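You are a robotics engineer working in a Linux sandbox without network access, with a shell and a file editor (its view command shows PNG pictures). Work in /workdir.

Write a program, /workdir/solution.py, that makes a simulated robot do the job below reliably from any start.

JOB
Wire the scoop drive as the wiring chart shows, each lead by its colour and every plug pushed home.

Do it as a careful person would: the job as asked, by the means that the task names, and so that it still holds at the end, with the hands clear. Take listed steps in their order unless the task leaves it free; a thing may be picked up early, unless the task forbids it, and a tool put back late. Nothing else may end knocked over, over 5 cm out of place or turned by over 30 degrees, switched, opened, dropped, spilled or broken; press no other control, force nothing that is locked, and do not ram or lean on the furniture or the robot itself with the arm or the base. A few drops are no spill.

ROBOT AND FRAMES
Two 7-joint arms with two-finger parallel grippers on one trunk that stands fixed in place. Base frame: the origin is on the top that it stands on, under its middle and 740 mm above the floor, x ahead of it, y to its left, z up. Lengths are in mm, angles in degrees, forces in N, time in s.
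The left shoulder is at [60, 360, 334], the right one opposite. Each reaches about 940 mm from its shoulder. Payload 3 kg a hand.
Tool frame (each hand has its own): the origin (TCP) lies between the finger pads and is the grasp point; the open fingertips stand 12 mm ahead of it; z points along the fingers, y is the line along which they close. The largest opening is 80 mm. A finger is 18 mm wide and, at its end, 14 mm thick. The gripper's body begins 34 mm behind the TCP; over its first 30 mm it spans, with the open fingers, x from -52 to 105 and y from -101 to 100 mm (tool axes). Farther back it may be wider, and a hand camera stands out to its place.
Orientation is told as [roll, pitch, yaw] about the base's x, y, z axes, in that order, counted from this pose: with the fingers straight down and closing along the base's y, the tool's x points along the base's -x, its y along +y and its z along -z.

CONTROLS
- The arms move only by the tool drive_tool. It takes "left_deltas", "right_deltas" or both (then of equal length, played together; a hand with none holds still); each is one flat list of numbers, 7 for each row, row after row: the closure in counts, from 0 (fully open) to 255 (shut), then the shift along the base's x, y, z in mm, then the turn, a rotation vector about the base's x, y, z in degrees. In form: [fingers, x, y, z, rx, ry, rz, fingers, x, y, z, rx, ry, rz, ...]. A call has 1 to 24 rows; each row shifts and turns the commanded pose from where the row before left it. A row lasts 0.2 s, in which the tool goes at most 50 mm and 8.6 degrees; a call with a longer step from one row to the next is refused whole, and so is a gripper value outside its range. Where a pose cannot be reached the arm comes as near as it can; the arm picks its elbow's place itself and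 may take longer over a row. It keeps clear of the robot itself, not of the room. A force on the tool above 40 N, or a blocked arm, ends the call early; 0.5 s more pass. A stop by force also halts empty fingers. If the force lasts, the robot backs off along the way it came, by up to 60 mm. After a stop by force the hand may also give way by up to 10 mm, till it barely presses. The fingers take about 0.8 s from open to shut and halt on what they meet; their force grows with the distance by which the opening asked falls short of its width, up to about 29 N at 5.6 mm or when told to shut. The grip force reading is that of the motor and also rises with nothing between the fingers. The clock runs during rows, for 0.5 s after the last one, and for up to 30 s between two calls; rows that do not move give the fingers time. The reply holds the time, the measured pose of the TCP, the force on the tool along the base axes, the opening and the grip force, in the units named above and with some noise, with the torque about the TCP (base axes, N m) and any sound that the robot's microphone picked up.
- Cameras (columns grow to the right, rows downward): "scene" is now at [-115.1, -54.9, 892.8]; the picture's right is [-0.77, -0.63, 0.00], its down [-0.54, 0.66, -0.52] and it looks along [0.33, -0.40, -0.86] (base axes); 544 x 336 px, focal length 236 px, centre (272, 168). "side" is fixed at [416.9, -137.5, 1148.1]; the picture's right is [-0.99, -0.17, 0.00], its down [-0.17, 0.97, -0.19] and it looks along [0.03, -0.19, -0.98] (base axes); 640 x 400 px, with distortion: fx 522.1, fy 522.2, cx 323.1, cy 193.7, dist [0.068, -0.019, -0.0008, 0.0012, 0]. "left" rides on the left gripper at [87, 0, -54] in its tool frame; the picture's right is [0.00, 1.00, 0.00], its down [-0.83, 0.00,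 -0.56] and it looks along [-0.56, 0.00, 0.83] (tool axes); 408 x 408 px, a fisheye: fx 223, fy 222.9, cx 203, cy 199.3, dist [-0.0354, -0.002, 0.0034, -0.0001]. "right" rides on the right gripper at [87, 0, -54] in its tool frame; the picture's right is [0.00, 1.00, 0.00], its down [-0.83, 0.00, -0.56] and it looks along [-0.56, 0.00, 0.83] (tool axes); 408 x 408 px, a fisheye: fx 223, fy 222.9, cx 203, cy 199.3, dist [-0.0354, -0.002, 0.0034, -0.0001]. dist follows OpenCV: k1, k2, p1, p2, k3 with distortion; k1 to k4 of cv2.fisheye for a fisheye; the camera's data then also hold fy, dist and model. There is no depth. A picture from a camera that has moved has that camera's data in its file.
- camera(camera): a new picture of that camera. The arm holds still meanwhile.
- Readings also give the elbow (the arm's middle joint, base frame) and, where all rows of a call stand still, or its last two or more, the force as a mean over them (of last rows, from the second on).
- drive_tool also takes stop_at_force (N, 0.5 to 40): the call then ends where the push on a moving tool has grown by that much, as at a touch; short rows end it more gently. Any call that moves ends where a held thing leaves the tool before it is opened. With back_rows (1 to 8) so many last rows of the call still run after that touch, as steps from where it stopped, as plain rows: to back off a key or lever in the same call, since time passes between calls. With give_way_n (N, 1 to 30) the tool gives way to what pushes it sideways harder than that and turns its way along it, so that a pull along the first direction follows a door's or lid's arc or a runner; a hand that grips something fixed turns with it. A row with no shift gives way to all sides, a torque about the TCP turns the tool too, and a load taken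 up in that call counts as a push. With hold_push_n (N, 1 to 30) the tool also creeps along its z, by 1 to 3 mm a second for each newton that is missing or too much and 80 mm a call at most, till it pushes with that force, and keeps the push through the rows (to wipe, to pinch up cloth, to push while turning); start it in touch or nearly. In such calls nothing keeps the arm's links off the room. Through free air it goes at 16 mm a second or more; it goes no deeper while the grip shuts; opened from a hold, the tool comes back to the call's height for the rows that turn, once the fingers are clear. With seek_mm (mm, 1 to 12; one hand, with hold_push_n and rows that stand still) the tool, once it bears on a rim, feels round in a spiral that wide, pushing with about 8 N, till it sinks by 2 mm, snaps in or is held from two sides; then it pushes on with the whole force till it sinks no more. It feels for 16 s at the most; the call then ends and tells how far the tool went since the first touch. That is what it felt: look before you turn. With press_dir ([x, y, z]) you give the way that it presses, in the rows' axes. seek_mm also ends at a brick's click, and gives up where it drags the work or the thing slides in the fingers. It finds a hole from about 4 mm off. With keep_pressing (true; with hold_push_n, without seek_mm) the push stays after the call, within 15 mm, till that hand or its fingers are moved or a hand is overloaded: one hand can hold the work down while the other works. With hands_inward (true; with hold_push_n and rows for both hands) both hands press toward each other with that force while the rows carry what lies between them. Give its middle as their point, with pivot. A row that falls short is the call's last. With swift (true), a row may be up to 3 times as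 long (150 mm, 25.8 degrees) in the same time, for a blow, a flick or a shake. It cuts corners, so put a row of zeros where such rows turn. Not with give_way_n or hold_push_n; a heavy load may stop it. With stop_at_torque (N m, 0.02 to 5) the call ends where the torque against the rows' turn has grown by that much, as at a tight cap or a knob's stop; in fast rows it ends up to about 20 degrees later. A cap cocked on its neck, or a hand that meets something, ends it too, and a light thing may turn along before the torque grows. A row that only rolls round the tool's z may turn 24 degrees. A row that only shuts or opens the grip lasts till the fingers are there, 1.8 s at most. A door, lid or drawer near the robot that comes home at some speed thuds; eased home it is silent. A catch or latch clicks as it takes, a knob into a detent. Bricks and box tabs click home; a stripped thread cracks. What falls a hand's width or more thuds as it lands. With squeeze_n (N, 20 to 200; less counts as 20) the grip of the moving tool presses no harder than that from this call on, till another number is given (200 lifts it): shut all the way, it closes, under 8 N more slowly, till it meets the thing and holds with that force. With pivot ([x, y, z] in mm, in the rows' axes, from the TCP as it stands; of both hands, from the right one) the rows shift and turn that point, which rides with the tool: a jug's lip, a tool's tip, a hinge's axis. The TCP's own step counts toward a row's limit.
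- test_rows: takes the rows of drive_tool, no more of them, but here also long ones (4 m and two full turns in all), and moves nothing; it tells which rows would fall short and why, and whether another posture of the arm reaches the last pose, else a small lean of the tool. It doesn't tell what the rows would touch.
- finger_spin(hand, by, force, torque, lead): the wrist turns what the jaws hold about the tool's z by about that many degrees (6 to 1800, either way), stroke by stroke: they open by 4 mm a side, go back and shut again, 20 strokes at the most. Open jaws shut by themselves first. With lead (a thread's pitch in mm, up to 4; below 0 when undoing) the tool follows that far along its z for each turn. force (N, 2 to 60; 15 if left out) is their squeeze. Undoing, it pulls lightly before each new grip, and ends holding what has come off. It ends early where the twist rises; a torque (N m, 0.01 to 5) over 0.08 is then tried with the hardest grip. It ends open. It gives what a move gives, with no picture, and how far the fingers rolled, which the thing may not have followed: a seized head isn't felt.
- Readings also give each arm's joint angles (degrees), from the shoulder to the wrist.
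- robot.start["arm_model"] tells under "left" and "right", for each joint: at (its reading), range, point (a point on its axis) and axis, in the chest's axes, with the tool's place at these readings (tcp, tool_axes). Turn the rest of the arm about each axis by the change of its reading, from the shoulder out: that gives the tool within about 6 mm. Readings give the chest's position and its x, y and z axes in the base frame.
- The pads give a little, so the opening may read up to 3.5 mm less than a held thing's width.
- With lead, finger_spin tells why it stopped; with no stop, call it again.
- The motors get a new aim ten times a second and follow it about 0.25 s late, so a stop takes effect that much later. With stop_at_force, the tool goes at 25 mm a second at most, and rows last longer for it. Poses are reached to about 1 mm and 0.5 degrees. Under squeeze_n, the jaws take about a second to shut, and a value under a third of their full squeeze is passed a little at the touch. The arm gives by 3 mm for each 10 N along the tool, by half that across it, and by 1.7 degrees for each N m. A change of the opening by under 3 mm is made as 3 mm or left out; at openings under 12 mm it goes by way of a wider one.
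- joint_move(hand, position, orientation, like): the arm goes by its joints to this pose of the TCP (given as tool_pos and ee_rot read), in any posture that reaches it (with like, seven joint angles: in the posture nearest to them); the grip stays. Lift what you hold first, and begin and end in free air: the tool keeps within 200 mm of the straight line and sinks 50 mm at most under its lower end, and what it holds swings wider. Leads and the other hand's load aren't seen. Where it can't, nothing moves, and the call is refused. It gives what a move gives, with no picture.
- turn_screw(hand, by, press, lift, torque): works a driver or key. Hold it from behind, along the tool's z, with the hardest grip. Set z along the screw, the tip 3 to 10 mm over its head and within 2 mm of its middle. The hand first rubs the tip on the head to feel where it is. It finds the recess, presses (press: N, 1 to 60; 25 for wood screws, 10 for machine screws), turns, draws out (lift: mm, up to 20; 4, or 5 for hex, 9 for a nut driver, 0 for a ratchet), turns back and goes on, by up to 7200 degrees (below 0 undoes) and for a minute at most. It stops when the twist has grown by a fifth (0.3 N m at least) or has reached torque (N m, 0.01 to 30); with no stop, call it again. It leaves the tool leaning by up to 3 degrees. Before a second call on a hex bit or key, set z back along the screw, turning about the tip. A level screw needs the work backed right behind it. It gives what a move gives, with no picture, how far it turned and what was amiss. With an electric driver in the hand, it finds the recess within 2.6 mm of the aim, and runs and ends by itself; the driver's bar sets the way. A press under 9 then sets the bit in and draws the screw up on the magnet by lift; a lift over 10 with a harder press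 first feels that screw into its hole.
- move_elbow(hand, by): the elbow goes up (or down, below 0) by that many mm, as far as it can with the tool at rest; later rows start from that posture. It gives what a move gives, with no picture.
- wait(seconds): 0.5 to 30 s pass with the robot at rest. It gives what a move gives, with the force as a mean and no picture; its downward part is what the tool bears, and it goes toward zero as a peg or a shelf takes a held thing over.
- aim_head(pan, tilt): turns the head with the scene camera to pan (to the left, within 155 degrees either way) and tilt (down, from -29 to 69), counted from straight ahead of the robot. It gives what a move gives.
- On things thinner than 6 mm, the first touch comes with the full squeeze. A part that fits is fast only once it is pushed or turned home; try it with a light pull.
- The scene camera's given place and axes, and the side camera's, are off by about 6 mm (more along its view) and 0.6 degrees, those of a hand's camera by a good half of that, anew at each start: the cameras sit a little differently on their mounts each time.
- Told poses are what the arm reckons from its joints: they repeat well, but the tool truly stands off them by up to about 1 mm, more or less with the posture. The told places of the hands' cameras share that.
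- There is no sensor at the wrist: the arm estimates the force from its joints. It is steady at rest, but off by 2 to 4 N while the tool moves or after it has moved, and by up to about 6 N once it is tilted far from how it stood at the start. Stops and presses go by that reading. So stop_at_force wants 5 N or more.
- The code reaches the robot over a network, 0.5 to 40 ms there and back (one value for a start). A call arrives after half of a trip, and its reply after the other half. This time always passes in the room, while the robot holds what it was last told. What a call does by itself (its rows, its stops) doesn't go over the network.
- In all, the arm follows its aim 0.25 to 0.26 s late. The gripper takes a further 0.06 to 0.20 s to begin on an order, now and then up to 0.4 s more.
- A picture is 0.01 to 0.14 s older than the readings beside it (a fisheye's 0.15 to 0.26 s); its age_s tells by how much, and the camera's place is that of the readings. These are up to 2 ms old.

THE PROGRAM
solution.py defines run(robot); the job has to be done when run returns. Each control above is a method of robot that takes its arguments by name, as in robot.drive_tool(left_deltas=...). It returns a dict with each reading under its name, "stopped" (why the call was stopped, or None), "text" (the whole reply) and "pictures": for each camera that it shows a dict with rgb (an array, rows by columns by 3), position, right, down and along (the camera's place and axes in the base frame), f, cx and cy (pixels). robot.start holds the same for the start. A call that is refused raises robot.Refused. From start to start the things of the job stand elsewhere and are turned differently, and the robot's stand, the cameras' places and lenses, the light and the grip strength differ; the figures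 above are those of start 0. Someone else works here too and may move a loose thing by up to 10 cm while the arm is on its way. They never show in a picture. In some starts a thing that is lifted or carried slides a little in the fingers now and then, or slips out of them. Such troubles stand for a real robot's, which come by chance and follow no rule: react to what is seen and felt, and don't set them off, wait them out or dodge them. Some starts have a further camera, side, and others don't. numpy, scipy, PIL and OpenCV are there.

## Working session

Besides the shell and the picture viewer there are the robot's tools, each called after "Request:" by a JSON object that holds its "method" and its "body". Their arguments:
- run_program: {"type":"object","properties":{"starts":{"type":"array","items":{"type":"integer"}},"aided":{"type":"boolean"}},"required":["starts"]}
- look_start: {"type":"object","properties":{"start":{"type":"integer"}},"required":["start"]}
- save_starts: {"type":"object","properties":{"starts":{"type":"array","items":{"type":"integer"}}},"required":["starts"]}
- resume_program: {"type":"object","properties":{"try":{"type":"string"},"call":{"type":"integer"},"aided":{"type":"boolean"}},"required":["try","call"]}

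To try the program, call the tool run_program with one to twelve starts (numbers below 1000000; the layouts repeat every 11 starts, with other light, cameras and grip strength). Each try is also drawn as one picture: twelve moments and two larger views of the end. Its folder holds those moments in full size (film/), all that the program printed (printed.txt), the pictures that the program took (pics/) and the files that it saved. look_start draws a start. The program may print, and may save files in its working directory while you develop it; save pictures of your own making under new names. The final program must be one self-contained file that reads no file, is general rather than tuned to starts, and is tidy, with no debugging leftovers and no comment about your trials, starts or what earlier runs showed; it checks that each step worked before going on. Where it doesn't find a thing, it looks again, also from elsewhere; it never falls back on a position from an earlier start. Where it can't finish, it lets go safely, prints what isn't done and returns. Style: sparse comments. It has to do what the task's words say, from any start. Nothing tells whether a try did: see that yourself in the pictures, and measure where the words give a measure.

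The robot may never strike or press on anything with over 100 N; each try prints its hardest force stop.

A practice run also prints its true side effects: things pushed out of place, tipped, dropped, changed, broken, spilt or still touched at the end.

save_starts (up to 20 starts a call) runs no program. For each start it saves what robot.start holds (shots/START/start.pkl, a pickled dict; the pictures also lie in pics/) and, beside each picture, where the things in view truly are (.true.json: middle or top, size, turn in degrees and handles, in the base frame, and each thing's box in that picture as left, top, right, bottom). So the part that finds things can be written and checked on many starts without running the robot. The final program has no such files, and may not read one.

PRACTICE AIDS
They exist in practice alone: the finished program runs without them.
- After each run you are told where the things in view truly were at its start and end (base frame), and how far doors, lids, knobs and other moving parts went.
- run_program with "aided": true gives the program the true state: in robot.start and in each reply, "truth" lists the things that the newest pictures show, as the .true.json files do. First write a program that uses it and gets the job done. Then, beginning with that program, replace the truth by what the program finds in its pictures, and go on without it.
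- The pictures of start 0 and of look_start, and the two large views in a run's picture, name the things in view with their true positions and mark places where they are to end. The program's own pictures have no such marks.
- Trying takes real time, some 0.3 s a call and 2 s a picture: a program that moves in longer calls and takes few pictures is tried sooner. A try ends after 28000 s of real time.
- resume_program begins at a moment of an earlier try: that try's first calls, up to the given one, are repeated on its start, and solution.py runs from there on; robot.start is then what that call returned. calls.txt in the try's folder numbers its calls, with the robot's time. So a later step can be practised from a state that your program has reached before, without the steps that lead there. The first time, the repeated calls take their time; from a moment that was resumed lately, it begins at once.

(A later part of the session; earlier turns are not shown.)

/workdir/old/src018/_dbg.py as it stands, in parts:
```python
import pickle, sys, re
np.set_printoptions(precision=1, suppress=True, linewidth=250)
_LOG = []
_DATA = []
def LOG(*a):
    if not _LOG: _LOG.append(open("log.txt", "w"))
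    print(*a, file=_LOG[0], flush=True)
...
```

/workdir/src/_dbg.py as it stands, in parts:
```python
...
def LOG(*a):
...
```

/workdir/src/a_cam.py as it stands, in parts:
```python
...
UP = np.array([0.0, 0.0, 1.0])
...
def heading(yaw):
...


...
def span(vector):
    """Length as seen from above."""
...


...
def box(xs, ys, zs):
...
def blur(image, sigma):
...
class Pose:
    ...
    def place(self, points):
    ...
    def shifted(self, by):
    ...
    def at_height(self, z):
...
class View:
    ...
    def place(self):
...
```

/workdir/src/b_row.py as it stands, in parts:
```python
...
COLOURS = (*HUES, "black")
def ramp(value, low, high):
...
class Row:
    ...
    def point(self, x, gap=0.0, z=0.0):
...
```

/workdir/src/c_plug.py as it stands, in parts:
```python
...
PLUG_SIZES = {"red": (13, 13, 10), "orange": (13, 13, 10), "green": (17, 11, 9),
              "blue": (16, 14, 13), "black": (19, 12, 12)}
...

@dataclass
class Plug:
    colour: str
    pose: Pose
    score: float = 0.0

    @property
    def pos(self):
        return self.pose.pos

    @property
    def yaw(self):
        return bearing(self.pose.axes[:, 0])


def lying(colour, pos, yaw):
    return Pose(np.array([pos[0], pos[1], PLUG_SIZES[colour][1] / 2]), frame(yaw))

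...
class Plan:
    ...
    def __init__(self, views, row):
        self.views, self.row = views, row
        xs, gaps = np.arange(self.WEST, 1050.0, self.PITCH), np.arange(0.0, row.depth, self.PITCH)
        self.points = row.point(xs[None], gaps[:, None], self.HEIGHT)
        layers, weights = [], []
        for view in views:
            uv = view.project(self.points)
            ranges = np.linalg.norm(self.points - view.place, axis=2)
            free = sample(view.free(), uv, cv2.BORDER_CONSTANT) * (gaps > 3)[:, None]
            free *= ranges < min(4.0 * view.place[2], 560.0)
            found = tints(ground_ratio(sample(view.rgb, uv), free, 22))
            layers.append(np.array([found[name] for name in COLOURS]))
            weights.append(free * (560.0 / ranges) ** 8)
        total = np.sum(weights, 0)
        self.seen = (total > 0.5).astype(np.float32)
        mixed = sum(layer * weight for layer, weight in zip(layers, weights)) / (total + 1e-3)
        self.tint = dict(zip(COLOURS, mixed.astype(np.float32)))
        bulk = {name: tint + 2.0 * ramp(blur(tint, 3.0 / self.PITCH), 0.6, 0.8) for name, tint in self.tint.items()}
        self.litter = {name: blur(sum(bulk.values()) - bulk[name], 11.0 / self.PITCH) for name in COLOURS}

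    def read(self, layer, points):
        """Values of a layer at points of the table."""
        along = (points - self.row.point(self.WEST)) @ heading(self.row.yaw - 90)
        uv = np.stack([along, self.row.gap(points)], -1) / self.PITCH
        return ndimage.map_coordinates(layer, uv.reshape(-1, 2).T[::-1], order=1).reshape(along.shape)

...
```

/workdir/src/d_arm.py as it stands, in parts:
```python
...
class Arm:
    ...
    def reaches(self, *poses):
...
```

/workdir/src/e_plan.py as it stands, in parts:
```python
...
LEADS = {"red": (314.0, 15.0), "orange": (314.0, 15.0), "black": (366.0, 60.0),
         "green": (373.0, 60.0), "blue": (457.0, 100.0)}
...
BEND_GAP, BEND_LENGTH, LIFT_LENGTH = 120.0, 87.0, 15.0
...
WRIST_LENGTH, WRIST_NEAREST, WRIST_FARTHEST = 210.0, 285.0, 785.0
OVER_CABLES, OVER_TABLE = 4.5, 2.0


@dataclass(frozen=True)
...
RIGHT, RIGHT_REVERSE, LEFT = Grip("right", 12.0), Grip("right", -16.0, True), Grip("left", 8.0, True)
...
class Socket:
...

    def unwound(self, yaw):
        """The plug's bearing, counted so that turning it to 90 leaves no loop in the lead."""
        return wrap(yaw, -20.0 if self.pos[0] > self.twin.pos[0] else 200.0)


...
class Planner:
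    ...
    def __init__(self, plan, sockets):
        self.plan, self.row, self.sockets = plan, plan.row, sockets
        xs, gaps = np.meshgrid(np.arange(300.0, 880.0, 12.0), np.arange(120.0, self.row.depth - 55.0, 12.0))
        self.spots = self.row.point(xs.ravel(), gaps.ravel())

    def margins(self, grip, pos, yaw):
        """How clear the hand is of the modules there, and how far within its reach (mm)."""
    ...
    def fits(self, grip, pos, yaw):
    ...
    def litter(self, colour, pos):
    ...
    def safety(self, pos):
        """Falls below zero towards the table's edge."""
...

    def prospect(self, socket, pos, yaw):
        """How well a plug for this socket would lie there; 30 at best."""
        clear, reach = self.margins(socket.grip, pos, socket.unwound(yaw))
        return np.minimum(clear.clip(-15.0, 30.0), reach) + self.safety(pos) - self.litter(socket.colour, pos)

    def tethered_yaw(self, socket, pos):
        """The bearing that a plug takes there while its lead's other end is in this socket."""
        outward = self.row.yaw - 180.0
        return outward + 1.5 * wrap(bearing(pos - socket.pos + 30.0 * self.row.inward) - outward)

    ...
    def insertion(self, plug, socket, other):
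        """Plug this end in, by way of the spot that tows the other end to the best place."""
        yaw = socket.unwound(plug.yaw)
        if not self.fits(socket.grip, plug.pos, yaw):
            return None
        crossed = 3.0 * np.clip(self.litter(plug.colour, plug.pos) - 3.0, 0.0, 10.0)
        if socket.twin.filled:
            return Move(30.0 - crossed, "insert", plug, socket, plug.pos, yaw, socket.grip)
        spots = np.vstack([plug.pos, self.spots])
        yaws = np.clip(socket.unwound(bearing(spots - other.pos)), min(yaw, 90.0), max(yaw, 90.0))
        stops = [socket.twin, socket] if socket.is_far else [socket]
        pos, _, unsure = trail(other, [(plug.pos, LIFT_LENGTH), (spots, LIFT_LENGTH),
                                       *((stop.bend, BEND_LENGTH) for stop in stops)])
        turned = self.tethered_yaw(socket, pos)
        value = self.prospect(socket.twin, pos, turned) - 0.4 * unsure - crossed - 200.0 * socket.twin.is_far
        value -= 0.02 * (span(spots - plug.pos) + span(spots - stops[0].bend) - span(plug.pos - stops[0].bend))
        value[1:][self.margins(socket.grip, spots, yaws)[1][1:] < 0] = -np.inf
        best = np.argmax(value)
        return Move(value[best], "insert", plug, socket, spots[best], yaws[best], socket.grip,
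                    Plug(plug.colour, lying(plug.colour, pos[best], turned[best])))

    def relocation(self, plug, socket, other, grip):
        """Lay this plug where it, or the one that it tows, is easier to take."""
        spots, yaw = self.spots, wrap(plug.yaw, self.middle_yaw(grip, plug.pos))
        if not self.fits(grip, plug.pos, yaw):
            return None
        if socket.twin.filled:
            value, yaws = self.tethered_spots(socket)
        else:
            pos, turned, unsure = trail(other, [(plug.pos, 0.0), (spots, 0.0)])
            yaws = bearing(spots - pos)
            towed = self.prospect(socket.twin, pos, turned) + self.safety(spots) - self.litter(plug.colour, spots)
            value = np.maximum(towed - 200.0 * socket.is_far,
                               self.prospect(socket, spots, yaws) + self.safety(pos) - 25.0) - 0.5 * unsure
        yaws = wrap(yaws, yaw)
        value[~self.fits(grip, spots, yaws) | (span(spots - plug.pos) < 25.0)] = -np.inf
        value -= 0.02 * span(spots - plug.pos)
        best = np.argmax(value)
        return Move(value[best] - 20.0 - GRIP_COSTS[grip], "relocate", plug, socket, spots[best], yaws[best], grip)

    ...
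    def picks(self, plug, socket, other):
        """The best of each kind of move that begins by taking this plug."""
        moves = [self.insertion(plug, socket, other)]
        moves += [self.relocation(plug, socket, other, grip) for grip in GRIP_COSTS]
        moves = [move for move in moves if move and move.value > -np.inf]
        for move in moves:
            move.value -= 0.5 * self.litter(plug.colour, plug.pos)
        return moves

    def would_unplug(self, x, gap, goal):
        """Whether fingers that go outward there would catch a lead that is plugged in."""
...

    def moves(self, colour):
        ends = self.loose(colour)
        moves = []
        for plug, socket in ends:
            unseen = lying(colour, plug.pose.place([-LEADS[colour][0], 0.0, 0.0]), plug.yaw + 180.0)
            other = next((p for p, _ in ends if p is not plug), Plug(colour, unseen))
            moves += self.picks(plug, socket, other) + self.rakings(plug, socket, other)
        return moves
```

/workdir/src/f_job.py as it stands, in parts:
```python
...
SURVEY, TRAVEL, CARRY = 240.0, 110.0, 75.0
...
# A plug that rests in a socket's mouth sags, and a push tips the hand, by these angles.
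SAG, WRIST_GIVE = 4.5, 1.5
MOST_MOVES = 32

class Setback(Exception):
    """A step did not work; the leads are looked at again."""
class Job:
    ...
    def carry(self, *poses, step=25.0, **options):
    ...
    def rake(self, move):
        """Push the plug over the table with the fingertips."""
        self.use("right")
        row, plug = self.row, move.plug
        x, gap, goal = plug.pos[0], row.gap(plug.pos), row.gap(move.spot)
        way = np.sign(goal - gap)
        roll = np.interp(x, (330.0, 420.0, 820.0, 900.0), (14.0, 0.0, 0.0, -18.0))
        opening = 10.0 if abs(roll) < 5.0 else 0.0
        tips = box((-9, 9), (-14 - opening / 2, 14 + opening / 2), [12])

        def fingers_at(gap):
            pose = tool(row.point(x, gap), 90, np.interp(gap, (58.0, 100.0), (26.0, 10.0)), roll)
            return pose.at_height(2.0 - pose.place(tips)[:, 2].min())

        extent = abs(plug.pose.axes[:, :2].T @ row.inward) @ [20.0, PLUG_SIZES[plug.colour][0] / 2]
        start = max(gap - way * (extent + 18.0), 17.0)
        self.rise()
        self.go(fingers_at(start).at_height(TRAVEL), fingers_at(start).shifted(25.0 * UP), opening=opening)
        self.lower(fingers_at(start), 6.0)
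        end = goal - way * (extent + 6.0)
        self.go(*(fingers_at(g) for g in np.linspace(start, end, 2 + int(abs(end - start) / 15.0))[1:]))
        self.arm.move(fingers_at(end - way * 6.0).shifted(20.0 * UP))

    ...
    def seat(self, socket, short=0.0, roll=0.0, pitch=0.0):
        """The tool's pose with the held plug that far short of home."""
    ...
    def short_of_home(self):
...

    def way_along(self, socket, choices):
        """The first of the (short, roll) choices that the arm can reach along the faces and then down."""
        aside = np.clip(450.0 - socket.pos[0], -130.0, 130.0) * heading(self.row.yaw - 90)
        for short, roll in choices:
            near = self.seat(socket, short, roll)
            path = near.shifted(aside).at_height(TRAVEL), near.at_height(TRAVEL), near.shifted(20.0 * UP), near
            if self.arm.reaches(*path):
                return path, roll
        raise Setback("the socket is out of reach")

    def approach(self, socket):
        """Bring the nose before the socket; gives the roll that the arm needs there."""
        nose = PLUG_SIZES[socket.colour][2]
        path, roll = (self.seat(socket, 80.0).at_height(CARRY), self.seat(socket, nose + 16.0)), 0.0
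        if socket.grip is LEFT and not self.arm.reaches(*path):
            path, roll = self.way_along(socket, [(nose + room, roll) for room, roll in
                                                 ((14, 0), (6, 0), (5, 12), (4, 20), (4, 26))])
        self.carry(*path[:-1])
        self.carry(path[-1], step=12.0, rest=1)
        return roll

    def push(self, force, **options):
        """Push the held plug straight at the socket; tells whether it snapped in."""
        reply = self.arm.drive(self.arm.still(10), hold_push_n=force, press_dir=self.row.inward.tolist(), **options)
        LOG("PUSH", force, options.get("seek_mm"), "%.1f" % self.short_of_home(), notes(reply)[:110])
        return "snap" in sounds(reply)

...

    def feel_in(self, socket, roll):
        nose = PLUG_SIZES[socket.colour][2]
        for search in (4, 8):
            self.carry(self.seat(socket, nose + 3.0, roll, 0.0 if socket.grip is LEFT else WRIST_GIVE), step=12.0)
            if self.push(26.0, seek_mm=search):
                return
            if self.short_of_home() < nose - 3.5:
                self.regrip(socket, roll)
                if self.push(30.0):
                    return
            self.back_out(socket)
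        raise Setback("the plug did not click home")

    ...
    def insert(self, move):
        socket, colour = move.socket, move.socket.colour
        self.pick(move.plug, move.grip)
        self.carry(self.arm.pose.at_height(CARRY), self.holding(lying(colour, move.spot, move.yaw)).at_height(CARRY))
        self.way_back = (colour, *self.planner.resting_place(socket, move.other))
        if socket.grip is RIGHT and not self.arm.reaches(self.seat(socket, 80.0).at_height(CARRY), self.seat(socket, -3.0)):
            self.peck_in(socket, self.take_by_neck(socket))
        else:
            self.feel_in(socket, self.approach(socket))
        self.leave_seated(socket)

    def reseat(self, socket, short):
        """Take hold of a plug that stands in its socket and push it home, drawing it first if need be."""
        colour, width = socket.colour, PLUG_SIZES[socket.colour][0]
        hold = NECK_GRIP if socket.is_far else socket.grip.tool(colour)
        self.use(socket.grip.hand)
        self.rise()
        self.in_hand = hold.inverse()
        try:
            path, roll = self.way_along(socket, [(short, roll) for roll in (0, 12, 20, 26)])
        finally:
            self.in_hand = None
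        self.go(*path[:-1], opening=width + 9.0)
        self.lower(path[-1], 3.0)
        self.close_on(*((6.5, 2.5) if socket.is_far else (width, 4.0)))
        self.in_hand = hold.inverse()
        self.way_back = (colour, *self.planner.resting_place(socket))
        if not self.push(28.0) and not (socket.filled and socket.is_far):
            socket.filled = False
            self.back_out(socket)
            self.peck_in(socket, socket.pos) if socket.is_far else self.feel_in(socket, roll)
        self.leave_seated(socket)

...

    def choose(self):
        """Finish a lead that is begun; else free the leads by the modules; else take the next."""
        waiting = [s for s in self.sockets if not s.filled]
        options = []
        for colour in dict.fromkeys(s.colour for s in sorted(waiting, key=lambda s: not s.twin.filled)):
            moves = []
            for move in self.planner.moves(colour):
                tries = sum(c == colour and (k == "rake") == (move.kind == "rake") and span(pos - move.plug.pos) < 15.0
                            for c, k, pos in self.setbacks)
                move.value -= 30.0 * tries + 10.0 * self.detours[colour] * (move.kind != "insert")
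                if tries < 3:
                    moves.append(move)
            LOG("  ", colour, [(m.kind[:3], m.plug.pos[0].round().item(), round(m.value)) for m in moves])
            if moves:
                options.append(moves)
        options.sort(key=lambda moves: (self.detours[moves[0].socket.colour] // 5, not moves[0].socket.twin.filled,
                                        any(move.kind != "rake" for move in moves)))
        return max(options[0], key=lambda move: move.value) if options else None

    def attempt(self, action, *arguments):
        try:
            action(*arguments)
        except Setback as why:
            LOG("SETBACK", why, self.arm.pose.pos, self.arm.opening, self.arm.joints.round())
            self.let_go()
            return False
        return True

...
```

```bash
cd /workdir && python - <<'E'
p='/workdir/src/c_plug.py';s=open(p).read()
old=s[s.index("        bulk = {name:"):s.index("    def read(self, layer")]
s=s.replace(old,'''        bodies = {name: ramp(blur(tint, 3.0 / self.PITCH), 0.6, 0.8) for name, tint in self.tint.items()}
        self.obstacles = {name: sum(bodies.values()) - bodies[name] for name in COLOURS}
        self.litter = {name: blur(sum(self.tint.values()) - self.tint[name] + 2.0 * self.obstacles[name], 11.0 / self.PITCH)
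                       for name in COLOURS}

''')
open(p,'w').write(s)

p='/workdir/src/e_plan.py';s=open(p).read()
s=s.replace('''OVER_CABLES, OVER_TABLE = 4.5, 2.0
''','''OVER_CABLES, OVER_TABLE = 4.5, 2.0
WEST_END, EAST_END = 300.0, 880.0
''')
s=s.replace('''    def unwound(self, yaw):''','''    @property
    def overshoot(self):
        """How far out of the right arm's ground the other plug would lie if this end went in first."""
        x = self.pos[0] + np.sign(self.twin.pos[0] - self.pos[0]) * (LEADS[self.colour][0] - BEND_LENGTH)
        return max(WEST_END - x, x - EAST_END, 0.0)

    @property
    def is_due(self):
        return self.twin.filled or self.overshoot <= self.twin.overshoot

    def unwound(self, yaw):''')
s=s.replace("np.arange(300.0, 880.0, 12.0)","np.arange(WEST_END, EAST_END, 12.0)")
old=s[s.index("    def prospect(self"):s.index("    def tethered_yaw")]
s=s.replace(old,'''    def blocks(self, colour, footprint):
        """Whether another lead's plug lies where the fingers would come down."""
        return self.plan.read(self.plan.obstacles[colour], footprint).max() > 0.8

    def prospect(self, socket, pos, yaw):
        """How well a plug for this socket would lie there, 30 at best; the right hand can pass it on."""
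        ease = -np.inf
        for grip in {socket.grip, RIGHT}:
            clear, reach = self.margins(grip, pos, socket.unwound(yaw))
            ease = np.maximum(ease, np.minimum(clear.clip(-15.0, 30.0), reach) - 30.0 * (grip is not socket.grip))
        return ease + self.safety(pos) - self.litter(socket.colour, pos)

''')
s=s.replace('''        if not self.fits(socket.grip, plug.pos, yaw):
            return None
        crossed = 3.0 * np.clip(self.litter(plug.colour, plug.pos) - 3.0, 0.0, 10.0)
''','''        if not socket.is_due or not self.fits(socket.grip, plug.pos, yaw):
            return None
        crossed = max(self.litter(plug.colour, plug.pos) - 3.0, 0.0)
''')
s=s.replace(" - 0.4 * unsure - crossed - 200.0 * socket.twin.is_far"," - 0.4 * unsure - crossed")
s=s.replace('''            value = np.maximum(towed - 200.0 * socket.is_far,
                               self.prospect(socket, spots, yaws) + self.safety(pos) - 25.0) - 0.5 * unsure
''','''            laid = self.prospect(socket, spots, yaws) + self.safety(pos) - 10.0
            value = np.maximum(towed if socket.twin.is_due else -np.inf, laid if socket.is_due else -np.inf)
            value = value - 0.5 * unsure
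''')
s=s.replace('''        for move in moves:
            move.value -= 0.5 * self.litter(plug.colour, plug.pos)
        return moves
''','''        beside = PLUG_SIZES[plug.colour][0] / 2 + np.arange(3.0, 19.0, 3.0)
        blocked = self.blocks(plug.colour, plug.pose.place(box(np.arange(-10.0, 9.0, 3.0), [*beside, *-beside], [0])))
        for move in moves:
            move.value -= 0.5 * self.litter(plug.colour, plug.pos) + 100.0 * blocked
        return moves
''')
old=s[s.index("        moves = []\n        for goal in"):s.index("    def moves(self")]
s=s.replace(old,'''        moves = []
        for goal in np.arange(130.0, self.row.depth - 70.0, 15.0):
            if abs(goal - gap) < 20.0:
                continue
            spot, start = self.row.point(x, goal), rake_stroke(self.row, plug, goal)[0]
            then = self.picks(Plug(plug.colour, lying(plug.colour, spot, plug.yaw)), socket, other)
            landing = self.row.point(x + np.arange(-18.0, 19.0, 3.0)[:, None], start + np.arange(-9.0, 10.0, 3.0))
            swept = self.litter(plug.colour, self.row.point(x, np.linspace(gap, goal, 20))).max()
            cost = 15.0 + 0.15 * abs(goal - gap) + 0.6 * swept
            cost += 100.0 * (self.blocks(plug.colour, landing) or self.would_unplug(x, gap, goal))
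            if then:
                moves.append(Move(max(move.value for move in then) - cost, "rake", plug, socket, spot))
        return sorted(moves, key=lambda move: -move.value)[:1]

''')
s=s.replace('''@dataclass
class Move:''','''def rake_stroke(row, plug, goal):
    """From and to which gap the fingers go to push the plug to the gap that is its goal."""
    gap = row.gap(plug.pos)
    way = np.sign(goal - gap)
    extent = abs(plug.pose.axes[:, :2].T @ row.inward) @ [20.0, PLUG_SIZES[plug.colour][0] / 2]
    return max(gap - way * (extent + 18.0), 17.0), goal - way * (extent + 6.0)


@dataclass
class Move:''')
open(p,'w').write(s)

p='/workdir/src/f_job.py';s=open(p).read()
s=s.replace('''        row, plug = self.row, move.plug
        x, gap, goal = plug.pos[0], row.gap(plug.pos), row.gap(move.spot)
        way = np.sign(goal - gap)
''','''        row, x = self.row, move.plug.pos[0]
        start, end = rake_stroke(row, move.plug, row.gap(move.spot))
''')
s=s.replace('''        extent = abs(plug.pose.axes[:, :2].T @ row.inward) @ [20.0, PLUG_SIZES[plug.colour][0] / 2]
        start = max(gap - way * (extent + 18.0), 17.0)
''','')
s=s.replace("        end = goal - way * (extent + 6.0)\n","")
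s=s.replace("fingers_at(end - way * 6.0)","fingers_at(end + 6.0 * np.sign(start - end))")
s=s.replace("            if self.short_of_home() < nose - 3.5:",'            if self.arm.reply["stopped"] and self.short_of_home() < nose - 3.5:')
old=s[s.index("    def way_along("):s.index("    def push(self")]
s=s.replace(old,'''    def way_along(self, socket, choices):
        """The path along the faces and then down for the first (short, roll, pitch) in reach, and its angles."""
        aside = np.clip(450.0 - socket.pos[0], -130.0, 130.0) * heading(self.row.yaw - 90)
        for short, *angles in choices:
            near = self.seat(socket, short, *angles)
            path = near.shifted(aside).at_height(TRAVEL), near.at_height(TRAVEL), near.shifted(20.0 * UP), near
            if self.arm.reaches(*path):
                return path, angles
        raise Setback("the socket is out of reach")

    def approach(self, socket):
        """Bring the nose before the socket; gives the plug's roll and pitch there."""
        nose, angles = PLUG_SIZES[socket.colour][2], (0.0, WRIST_GIVE[socket.grip.hand])
        path = self.seat(socket, 80.0).at_height(CARRY), self.seat(socket, nose + 16.0, *angles)
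        if socket.grip is LEFT and not self.arm.reaches(*path):
            path, angles = self.way_along(socket, [(nose + 14, *angles), (nose + 7, *angles), (nose + 6, 12, 1),
                                                   (nose + 5, 20, 0), (nose + 4, 20, 0), (nose + 4, 26, 0)])
        self.carry(*path[:-1])
        self.carry(path[-1], step=12.0, rest=1)
        LOG("ANGLES" if angles[0] else "angles", angles)
        return angles

''')
s=s.replace("    def feel_in(self, socket, roll):","    def feel_in(self, socket, roll, pitch):")
s=s.replace("self.seat(socket, nose + 3.0, roll, 0.0 if socket.grip is LEFT else WRIST_GIVE)","self.seat(socket, nose + 3.0, roll, pitch)")
s=s.replace("self.feel_in(socket, self.approach(socket))","self.feel_in(socket, *self.approach(socket))")
s=s.replace("path, roll = self.way_along(socket, [(short, roll) for roll in (0, 12, 20, 26)])","path, angles = self.way_along(socket, [(short, roll, 0) for roll in (0, 12, 20, 26)])")
s=s.replace("else self.feel_in(socket, roll)","else self.feel_in(socket, *angles)")
s=s.replace("SAG, WRIST_GIVE = 4.5, 1.5",'SAG, WRIST_GIVE = 4.5, {"left": 2.5, "right": 1.5}')
old=s[s.index("    def choose(self):"):s.index("    def attempt(self")]
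s=s.replace(old,'''    def choose(self):
        """Finish a lead that is begun; else free the leads by the modules; else take the next."""
        options = []
        for order, colour in enumerate(dict.fromkeys(s.colour for s in self.sockets if not s.filled)):
            moves = []
            for move in self.planner.moves(colour):
                tries = sum(c == colour and (k == "rake") == (move.kind == "rake") and span(pos - move.plug.pos) < 15.0
                            for c, k, pos in self.setbacks)
                move.value -= 40.0 * tries
                if tries < 3:
                    moves.append(move)
            LOG("  ", colour, [(m.kind[:3], m.plug.pos[0].round().item(), round(m.value)) for m in moves])
            if moves:
                best = max(moves, key=lambda move: move.value + 10.0 * self.detours[colour] * (move.kind == "insert"))
                rank = (self.detours[colour] // 6 + (best.value < POOR_VALUE), not best.socket.twin.filled,
                        any(move.kind != "rake" for move in moves), order)
                options.append((rank, best))
        return min(options)[1] if options else None

''')
s=s.replace("MOST_MOVES = 32","MOST_MOVES, POOR_VALUE = 32, -80.0")
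open(p,'w').write(s)
E
python t.py | cut -c1-330
```

```text
start11 llrrrrrrrr red rakr(300,61)>(300,130) -34 | ora relrR(400,107)>(756,203) -1 | bla rakr(477,48)>(477,130) 0 | gre insr(546,171)>(432,240) 18 o(783,170) r(336,168,180) | blu insr(687,269)>(744,119) 28 o(478,198) r(852,191,0) 4.8s
_start1 lrrrrrrrrR red relr(507,160)>(852,119) -28 | ora relr(299,125)>(324,144) -3 | bla rakr(855,30)>(855,129) -32 | gre insr(544,110)>(544,110) 21 o(849,152) r(384,168,182) | blu insr(831,209)>(696,119) 26 o(530,205) r(852,179,4) 5.1s
_start2 llrrrrrrrr red relr(443,257)>(876,131) -48 | ora rakr(456,51)>(456,130) -34 | bla rakr(850,75)>(850,129) -23 | gre insr(763,111)>(768,179) 2 o(442,137) r(840,143,0) | blu insr(760,240)>(768,119) 24 o(483,217) r(852,143,11) 4.7s
_start3 llrrrrrrrr red rakr(308,65)>(308,130) -41 | ora relr(429,145)>(828,203) -1 | bla insr(561,107)>(384,240) 0 o(711,114) r(336,156,186) | gre relr(785,179)>(792,143) -4 | blu insr(659,213)>(659,213) 28 o(476,190) r(852,143,7) 4.3s
_start4 llrrrrrrrr red rakr(310,80)>(310,130) -28 | ora rakr(450,78)>(450,130) -23 | bla rakr(525,64)>(525,130) -25 | gre insr(826,252)>(768,155) 23 o(469,171) r(816,143,4) | blu insr(660,154)>(780,191) 25 o(479,205) r(852,143,9) 4.1s
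_start5 llrrrrrrrr red rakr(468,74)>(468,130) -17 | ora rakr(420,30)>(420,130) -34 | bla insr(446,197)>(456,180) 29 o(732,197) r(372,168,175) | gre insr(564,223)>(552,216) 8 o(800,137) r(372,168,184) | blu rakr(649,229)>(649,175) -52 3.8s
_start6 llrrrrrrrr red relr(492,208)>(612,132) -16 | ora rakr(449,32)>(449,130) -133 | bla insr(563,115)>(384,240) 6 o(713,120) r(324,144,183) | gre insr(492,158)>(516,120) 19 o(799,151) r(336,144,179) | blu insr(764,268)>(876,239) 15 o(489,239) r(852,203,5) 4.7s
_start7 llrrrrrrrr red relr(508,268)>(612,144) -29 | ora rakr(495,71)>(495,145) -135 | bla insr(440,110)>(444,216) 25 o(743,138) r(336,144,181) | gre rakr(842,46)>(842,129) -39 | blu insr(718,266)>(780,119) 28 o(478,198) r(852,167,4) 5.7s
_start8 llrrrrrrrr red rakr(324,46)>(324,145) -46 | ora relr(395,110)>(876,203) -3 | bla insr(521,108)>(372,240) 22 o(707,137) r(336,168,184) | gre insr(822,238)>(840,215) 23 o(483,186) r(828,167,3) | blu insr(699,235)>(876,239) 20 o(481,210) r(852,155,8) 4.9s
_start9 llrrrrrrrr red relrR(334,138)>(684,204) -2 | ora relr(431,110)>(816,191) -12 | bla insr(451,162)>(360,240) -1 o(688,117) r(348,180,190) | gre insr(556,154)>(456,240) 18 o(798,156) r(384,192,185) | blu insr(789,219)>(804,119) 22 o(483,218) r(852,179,5) 4.3s
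start10 llrrrrrrrr red rakr(300,60)>(300,130) -42 | ora relr(427,151)>(852,191) 1 | bla rakr(770,102)>(770,129) -23 | gre insr(541,204)>(456,240) 18 o(799,147) r(336,168,183) | blu insr(790,262)>(840,119) 29 o(478,198) r(852,179,2) 5.0s
```

```bash
cd /workdir; ls; wc -l src/*; cat build.sh; cat lg.sh
```

```text
__pycache__
build.sh
cam0.py
cb.py
collect.py
dev.py
fc.py
hv.py
kin0.py
lay.py
lay2.py
lg.sh
lib0.py
m180.py
mont.py
old
pics
runs
shots
solution.py
src
start0
t.py
tl.py
tr.py
v
x1.py
x2.py
x3.py
x4.py
x5.py
x6.py
   23 src/_dbg.py
  186 src/a_cam.py
  174 src/b_row.py
  163 src/c_plug.py
  109 src/d_arm.py
  273 src/e_plan.py
  455 src/f_job.py
 1383 total
#!/bin/bash
# usage: build.sh [extra]  -> solution.py with debug hooks
cd /workdir
cat src/[a-z]_*.py src/_dbg.py $1 > solution.py
python -m py_compile solution.py
#!/bin/bash
# compact log: one line per move
python - "$@" <<'P'
import sys,re
for r in sys.argv[1:]:
    print('==',r);out=[]
    for l in open(r+'/log.txt'):
        l=l.strip('\n')
        if not re.match('[A-Z]',l) or l.startswith('STUDY'): continue
        l=re.sub(r'\[\s+','[',re.sub(r'\s+',' ',l)).replace("'","").replace(' None','')
        if l.startswith('CLOSE'):
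            m=re.match(r'CLOSE \[.*?\] \S+ (\S+) lit (\S+)(.*)',l);t=re.search(r'true (\[.*?\]) yaw (\S+) tilt (\S+)',m[3])
            bad=t and (max(abs(float(v)) for v in t[1][1:-1].split())>2 or abs(float(t[2]))>4 or abs(float(t[3])-90)>3)
            out[-1]+=' |c %s L%s'%(m[1],m[2])+(' !'+t[0] if bad else '')
        elif l.startswith('PUSH'):
            m=l.split();out[-1]+=' |p'+('%s'%m[3] if m[3][0] in '-0123456789' else m[2])+('+' if 'snap' in l else ' NO')
        elif l.startswith('PECK'): out[-1]+=' |k'
        elif l.startswith('NECK'): out[-1]+=' |neck'+(' nosight' if l.count('[')<4 else '')
        elif l.startswith('INSPECT'): out.append(re.sub(r'\((\w+), (\d), (-?\d+)\),?',r'\2:\3',l))
        else: out.append(l.replace('MOVE ','').replace('right ','')[:150])
    print('\n'.join(out))
P
```

```bash
cd /workdir; cat src/a_cam.py src/b_row.py src/_dbg.py
```

```text
"""Wire the scoop drive: find the sockets, read the chart, plug in both ends of every lead."""
import re
from collections import Counter
from dataclasses import dataclass
from itertools import combinations, product

import cv2
import numpy as np
from scipy import ndimage
from scipy.optimize import least_squares
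from scipy.spatial.transform import Rotation
from scipy.special import expit

UP = np.array([0.0, 0.0, 1.0])
TOOL_DOWN = np.diag([-1.0, 1.0, -1.0])
DEBUG = {}


def turn(axes, angles):
    return Rotation.from_euler(axes, angles, degrees=True).as_matrix()


def heading(yaw):
    return np.stack([np.cos(np.radians(yaw)), np.sin(np.radians(yaw)), np.zeros(np.shape(yaw))], -1)


def bearing(vector):
    return np.degrees(np.arctan2(vector[..., 1], vector[..., 0]))


def span(vector):
    """Length as seen from above."""
    return np.hypot(vector[..., 0], vector[..., 1])


def wrap(angle, middle=0.0):
    return (angle - middle + 180.0) % 360.0 - 180.0 + middle


def frame(yaw, pitch=0.0, roll=0.0):
    """Axes ahead, left and up of a thing that points along yaw, nose raised by pitch."""
    return turn("z", yaw) @ turn("x", roll) @ turn("y", -pitch)


def box(xs, ys, zs):
    return np.array([[x, y, z] for x in xs for y in ys for z in zs], float)


def sample(image, uv, border=cv2.BORDER_REPLICATE):
    uv = np.asarray(uv, np.float32)
    return cv2.remap(image, uv[..., 0], uv[..., 1], cv2.INTER_LINEAR, borderMode=border)


def blur(image, sigma):
    return cv2.GaussianBlur(image, (0, 0), sigma)


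@dataclass
class Pose:
    pos: np.ndarray
    axes: np.ndarray

    def __matmul__(self, other):
        return Pose(self.pos + self.axes @ other.pos, self.axes @ other.axes)

    def inverse(self):
        return Pose(-self.axes.T @ self.pos, self.axes.T)

    def place(self, points):
        return self.pos + np.asarray(points, float) @ self.axes.T

    def shifted(self, by):
        return Pose(self.pos + by, self.axes)

    def at_height(self, z):
        return self.shifted((z - self.pos[2]) * UP)


def tool(pos, yaw, lean=0.0, roll=0.0):
    """Fingers down, the camera trailing the given bearing, the wrist leaning back from it."""
    return Pose(np.array(pos, float), frame(yaw, lean, roll) @ TOOL_DOWN)


# ---------------------------------------------------------------- hand cameras

PAD_HALF_WIDTH, PAD_TIP, PAD_ROOT, PAD_THICKNESS = 8.75, 9.8, -3.0, 9.35


class View:
    """A fisheye picture of a hand camera; mount is its offset and twist in the tool frame."""

    def __init__(self, picture, tcp, axes, opening, mount):
        self.rgb = picture["rgb"].astype(np.float32)
        self.tcp, self.axes, self.opening, self.mount = np.array(tcp), axes, opening, mount
        self.told_place = np.array(picture["position"], float)
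        self.told_axes = np.array([picture["right"], picture["down"], picture["along"]]).T
        self.focal = np.array([picture["f"], picture.get("fy", picture["f"])])
        self.centre = np.array([picture["cx"], picture["cy"]])
        self.dist = np.array(picture["dist"], float)

    @property
    def place(self):
        return self.told_place + self.axes @ self.mount[:3]

    def project(self, points):
        twist = Rotation.from_rotvec(self.axes @ self.mount[3:], degrees=True).as_matrix()
        q = (np.asarray(points, float) - self.place) @ (twist @ self.told_axes)
        r = np.hypot(q[..., 0], q[..., 1]) + 1e-9
        angle = np.minimum(np.arctan2(r, q[..., 2]), 1.6)
        bent = angle * np.polyval(np.r_[self.dist[::-1], 1.0], angle * angle)
        return q[..., :2] * (bent / r)[..., None] * self.focal + self.centre

    def project_tool(self, points):
        return self.project(self.tcp + np.asarray(points, float) @ self.axes.T)

    def shows(self, point):
        return sample(self.free(), self.project([[point]]), cv2.BORDER_CONSTANT)[0, 0] > 0.5

    def free(self, margin=2):
        """Pixels that show the room, not the lens rim, the hand or its fingers."""
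        mask = np.zeros(self.rgb.shape[:2], np.uint8)
        cv2.circle(mask, tuple(np.round(self.centre).astype(int)), int(1.03 * self.focal[0]), 1, -1)
        rim = self.project_tool([[19.0, y, -33.0] for y in np.linspace(-110, 110, 23)])
        parts = [np.vstack([rim, [[rim[-1, 0], 1000], [rim[0, 0], 1000]]])]
        for side in (-1, 1):
            inner = self.opening / 2
            pad = box((-9, 9), (side * inner, side * (inner + 13)), (PAD_ROOT - 2, PAD_TIP))
            neck = np.vstack([box((-10, 10), (side * (inner + 6), side * (inner + 13)), (-1,)),
                              box((-11, 11), (side * (inner + 12), side * (inner + 27)), (-22, -36))])
            parts += [cv2.convexHull(self.project_tool(p).astype(np.float32))[:, 0] for p in (pad, neck)]
        for part in parts:
            cv2.fillPoly(mask, [np.round(part * 8).astype(np.int32)], 0, shift=3)
        return cv2.erode(mask, np.ones((2 * margin + 1,) * 2, np.uint8)).astype(np.float32)


def pad_edges(opening):
    """Points on the pads' tip and back edges, each with a neighbour on its bright side."""
    points, outside = [], []
    for side in (-1, 1):
        for t in np.linspace(0.25, 0.75, 5):
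            points.append([PAD_HALF_WIDTH, side * (opening / 2 + t * PAD_THICKNESS), PAD_TIP])
            outside.append([0, 0, 0.5])
            points.append([PAD_HALF_WIDTH, side * (opening / 2 + PAD_THICKNESS),
                           PAD_ROOT + t * (PAD_TIP - PAD_ROOT)])
            outside.append([0, side * 0.5, 0])
    return np.array(points), np.array(points) + outside


def find_pad_edges(views):
    """Measure the pads' edges; gives a function for their misfit under the present mount."""
    mount = views[0].mount
    seen = [(v, np.log(blur(v.rgb.mean(2), 0.6) + 8), *pad_edges(v.opening)) for v in views]
    grid = box(*[np.arange(-11.25, 11.3, 0.75)] * 3)[:, None]
    contrast = sum((sample(grey, v.project_tool(2 * out - on - grid))
                    - sample(grey, v.project_tool(3 * on - 2 * out - grid))).clip(-0.6, 0.6).sum(1)
                   for v, grey, on, out in seen)
    mount[:3] += grid[np.argmax(contrast), 0]
    steps = np.linspace(-3.5, 3.5, 29)
    edges = []
    for view, _, on, out in seen:
        uv = view.project_tool(on)
        normal = view.project_tool(out) - uv
        normal /= np.linalg.norm(normal, axis=1, keepdims=True)
        profile = sample(blur(view.rgb.mean(2), 0.7), uv[:, None] + steps[:, None] * normal[:, None])
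        rise = np.gradient(profile, axis=1)
        weight = (rise - 0.5 * rise.max(1, keepdims=True)).clip(0) + 1e-9
        shift = (weight * steps).sum(1) / weight.sum(1)
        edges.append((view, on, uv + shift[:, None] * normal, normal))
    return lambda: np.concatenate([((v.project_tool(on) - uv) * n).sum(1) for v, on, uv, n in edges])


def mount_prior(mount):
    return mount / np.array([4.0, 4.0, 4.0, 0.3, 0.3, 0.3])


def calibrate(views):
    """Set the camera's mount so that it sees the finger pads where they are."""
    mount = views[0].mount
    pad_misfit = find_pad_edges(views)

    def misfit(guess):
        mount[:] = guess
        return np.r_[pad_misfit() / 0.4, mount_prior(guess)]

    mount[:] = least_squares(misfit, mount.copy(), loss="soft_l1").x
    return pad_misfit


# ---------------------------------------------------------------- colours

HUES = {"red": (-25, 8), "orange": (9, 42), "green": (105, 175), "blue": (200, 245)}
COLOURS = (*HUES, "black")


def ramp(value, low, high):
    return np.clip((value - low) / (high - low), 0.0, 1.0)


def tints(ratio):
    """How strongly each pixel shows each lead's colour, given its ratio to the ground's colour."""
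    hue, saturation, value = cv2.split(cv2.cvtColor(ratio.astype(np.float32), cv2.COLOR_RGB2HSV))
    hue = wrap(hue, 120.0)
    strength = ramp(saturation, 0.12, 0.5) * ramp(saturation * value, 0.06, 0.2)
    found = {name: strength * ramp(hue, low - 4, low + 2) * ramp(hue, high + 4, high - 2)
             for name, (low, high) in HUES.items()}
    found["black"] = ramp(value, 0.72, 0.4) * (1 - sum(found.values())).clip(0)
    return {name: tint.astype(np.float32) for name, tint in found.items()}


# ---------------------------------------------------------------- modules and chart

@dataclass
class Row:
    """The modules' front face: y at x = 500, the bearing into them, the depth of table before them."""
    y: float
    yaw: float = 90.0
    depth: float = 0.0

    @property
    def inward(self):
        return heading(self.yaw)

    def point(self, x, gap=0.0, z=0.0):
        x, gap, z = (np.asarray(v, float)[..., None] for v in (x, gap, z))
        return [500.0, self.y, 0.0] + (x - 500.0) * heading(self.yaw - 90) - gap * self.inward + z * UP

    def gap(self, points):
        return (self.point(500.0) - points) @ self.inward


def face_picture(view, row, xs, zs):
    """The front faces seen square on, and where they are in view."""
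    uv = view.project(row.point(xs[None], 0.0, zs[:, None]))
    return sample(view.rgb.mean(2), uv), sample(view.free(), uv, cv2.BORDER_CONSTANT)


def find_row(views):
    """The upright plane on which the views agree best."""
    xs, zs = np.arange(60.0, 960.0, 2.5), np.arange(10.0, 66.0, 2.5)

    def agreement(row):
        details = []
        for view in views:
            grey, free = face_picture(view, row, xs, zs)
            detail = np.log((grey + 8) / (cv2.blur(grey, (11, 1)) + 8))
            details.append(detail / np.sqrt(blur(detail * detail, 4) + 1e-3) * free)
        return sum((a * b).sum() for a, b in combinations(details, 2))

    rough = max((Row(y) for y in np.arange(-280.0, -60.0, 4.0)), key=agreement)
    return max((Row(rough.y + dy, 90.0 + yaw) for dy in range(-8, 9, 2) for yaw in range(-4, 5)), key=agreement)


def table_depth(views, row):
    """How far from the face the table ends: its longest edge."""
    gaps = np.arange(150.0, 460.0, 1.5)
    steps = []
    for view in views:
        uv = view.project(row.point(view.place[0] + np.arange(-150.0, 150.0, 3.0)[None], gaps[:, None]))
        grey = blur(np.log(sample(view.rgb, uv) + 8), 1.5)
        free = sample(view.free(6), uv, cv2.BORDER_CONSTANT)
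        before, after = (np.roll(grey, k, 0) for k in (7, -7))
        steps.append(np.abs(after - before).sum(2) * free + np.abs(np.gradient(grey, axis=0)).sum(2) * free * 3)
    step = np.percentile(np.hstack(steps), 30, axis=1)[8:-8]
    return gaps[8 + np.argmax(step)] if step.max() > 0.25 else gaps[-1]


def socket_match(view, row, xs, zs):
    """Likeness of each spot of the faces to a plate with a round, twin, flat or square hole."""
    pitch = xs[1] - xs[0]
    x, z = np.abs(np.meshgrid(np.arange(-15, 15.1, pitch), np.arange(-12, 12.1, pitch)))
    holes = (3.5 - np.hypot(x, z), 2.8 - np.hypot(x - 4.7, z),
             np.minimum(6.8 - x, 3.0 - z), np.minimum(6.8 - x, 4.9 - z))
    casing = expit(np.maximum(x - 12.0, z - 10.0) / 0.7)
    templates = [-(expit(hole / 0.7) + shade * casing) for hole in holes for shade in (0.05, 0.4, 0.9)]
    grey, free = face_picture(view, row, xs, zs)
    match = np.max([cv2.matchTemplate(grey, t.astype(np.float32), cv2.TM_CCOEFF_NORMED) for t in templates], 0)
    return np.pad(match, [(n // 2, n // 2) for n in x.shape]), cv2.erode(free, np.ones(x.shape))


def sight_socket(view, row, x, z, bare=0.9):
    """Where on the faces the view shows the socket that is expected near (x, z), or None."""
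    steps = np.arange(-22.0, 22.1, 1 / 3)
    match, free = socket_match(view, row, x + steps, z + steps)
    i, j = np.unravel_index(np.argmax(match), match.shape)
    if match[i, j] < 0.75 or free[i, j] < bare:
        return None
    return row.point(x + steps[j], 0.0, z + steps[i])


def find_sockets(views, row, pad_misfit):
    """Adjust the row and the camera's mount to all sightings; gives the sockets in their order."""
    xs, zs = np.arange(40.0, 980.0), np.arange(4.0, 62.0)
    matches = []
    for view in views:
        match, free = socket_match(view, row, xs, zs)
        matches.append(ndimage.maximum_filter(match * free * (np.linalg.norm(row.point(xs) - view.place, axis=1) < 360), 5))
    response = blur(np.max(matches, 0).clip(0) ** 2, 1.0)
    line = int(np.argmax((response ** 2).sum(1)))
    along = response[line]
    peaks = np.flatnonzero(along == ndimage.maximum_filter1d(along, 61))
    peaks = np.sort(peaks[np.argsort(-along[peaks])[:2 * len(COLOURS)]])
    DEBUG.update(along=along, peaks=peaks)
    if len(peaks) < 2 * len(COLOURS) or along[peaks].min() < 0.4:
        return None
    mount = views[0].mount
    state = np.r_[mount, row.y, row.yaw, zs[line], xs[peaks]]

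    def sockets(guess):
        mount[:], row.y, row.yaw = guess[:6], guess[6], guess[7]
        return row.point(guess[9:], 0.0, guess[8])

    def misfit(guess):
        places = sockets(guess)
        errors = [view.project(places[k]) - uv for view, k, uv in sightings]
        return np.r_[np.ravel(errors) / 0.6, pad_misfit() / 0.6, mount_prior(mount)]

    for _ in range(2):
        sightings = [(view, k, sight_socket(view, row, x, state[8])) for view in views
                     for k, x in enumerate(state[9:]) if np.linalg.norm(row.point(x) - view.place) < 360]
        sightings = [(view, k, view.project(spot)) for view, k, spot in sightings if spot is not None]
        if len({k for _, k, _ in sightings}) < len(peaks):
            return None
        state = least_squares(misfit, state, loss="soft_l1").x
        places = sockets(state)
    DEBUG.update(err=misfit(state)[:2 * len(sightings)] * 0.6)
    return places


def ink_colour(absorbed):
    """The lead colour of a printed line, from the shares of red, green and blue that it takes."""
    ratio = 1 - 0.7 * absorbed / absorbed.max()
    hue, saturation, _ = cv2.cvtColor(ratio.astype(np.float32)[None, None], cv2.COLOR_RGB2HSV)[0, 0]
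    if saturation < 0.24:
        return "black"
    return min(HUES, key=lambda name: max(HUES[name][0] - wrap(hue, 120.0), wrap(hue, 120.0) - HUES[name][1]))


def read_chart(view, row):
    """Each colour's two terminals, counted from the left, read along the row of stems."""
    xs, heights = np.arange(200.0, 820.0), np.arange(290.0, 90.0, -1.0)
    terminals = 2 * len(COLOURS)
    readings = Counter()
    for skew in (0.0, 0.02, -0.02):
        zs = heights[:, None] + skew * (xs - 500.0)
        chart = cv2.blur(sample(view.rgb, view.project(row.point(xs[None], -100.0 - 0.25 * zs, zs))), (3, 3))
        paper = cv2.morphologyEx(chart, cv2.MORPH_CLOSE, np.ones((1, 21)))
        for line in 1 - chart / (paper + 1e-3):
            spans = [s for s, in ndimage.find_objects(ndimage.label(line.max(1) > 0.25)[0])]
            spans = [s for s in spans if 3 <= s.stop - s.start <= 14]
            for first in range(len(spans) - terminals + 1):
                stems = spans[first:first + terminals]
                spacing = np.diff([s.start + s.stop for s in stems])
                if spacing.max() < 2.2 * spacing.min():
                    order = tuple(ink_colour(line[max(s.start - 3, 0):s.stop + 3].sum(0)) for s in stems)
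                    readings[order] += all(order.count(name) == 2 for name in COLOURS)
    DEBUG.update(votes=+readings, n=len(readings))
    for order, votes in readings.most_common(1):
        if votes >= 6:
            return {name: [k for k in range(terminals) if order[k] == name] for name in COLOURS}
    return None
import pickle, sys, re
np.set_printoptions(precision=1, suppress=True, linewidth=250)
_LOG = []
_DATA = []
def LOG(*a):
    if not _LOG: _LOG.append(open("log.txt", "w"))
    print(*a, file=_LOG[0], flush=True)
def notes(reply):
    return "t=%.0f " % reply.get("clock", -1) + " | ".join(l for l in reply["text"].split("\n") if not l.startswith(("chest", "head ", "clock", "left_", "right_")) and "allow" not in l)
def SAVE(arm, view, reply):
    view.truth = reply.get("truth", [])
    view.n = len(_DATA)
    _DATA.append(1)
    with open("data.pkl", "ab") as f:
        pickle.dump(dict(hand=arm.name, pic=reply["pictures"][arm.name], pos=arm.pose.pos, axes=arm.pose.axes, opening=arm.opening, mount=arm.mount.copy(), truth=view.truth), f)
    LOG("look", view.n)
def TRUTH(view, plug):
    T = [t for t in view.truth if t["name"] == plug.colour + " plug"]
    if not T: return ""
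    t = min(T, key=lambda t: np.linalg.norm(np.array(t["centre"]) - plug.pos))
    yaw = t["yaw"] + 90
    p = np.array(t["centre"]) + heading(yaw) * (12 - PLUG_SIZES[plug.colour][2]) / 2
    return "true %s yaw %.0f tilt %s %s" % (plug.pose.inverse().place(p), wrap(yaw - plug.yaw), t["tilt"], t["foot_top_z"])
```

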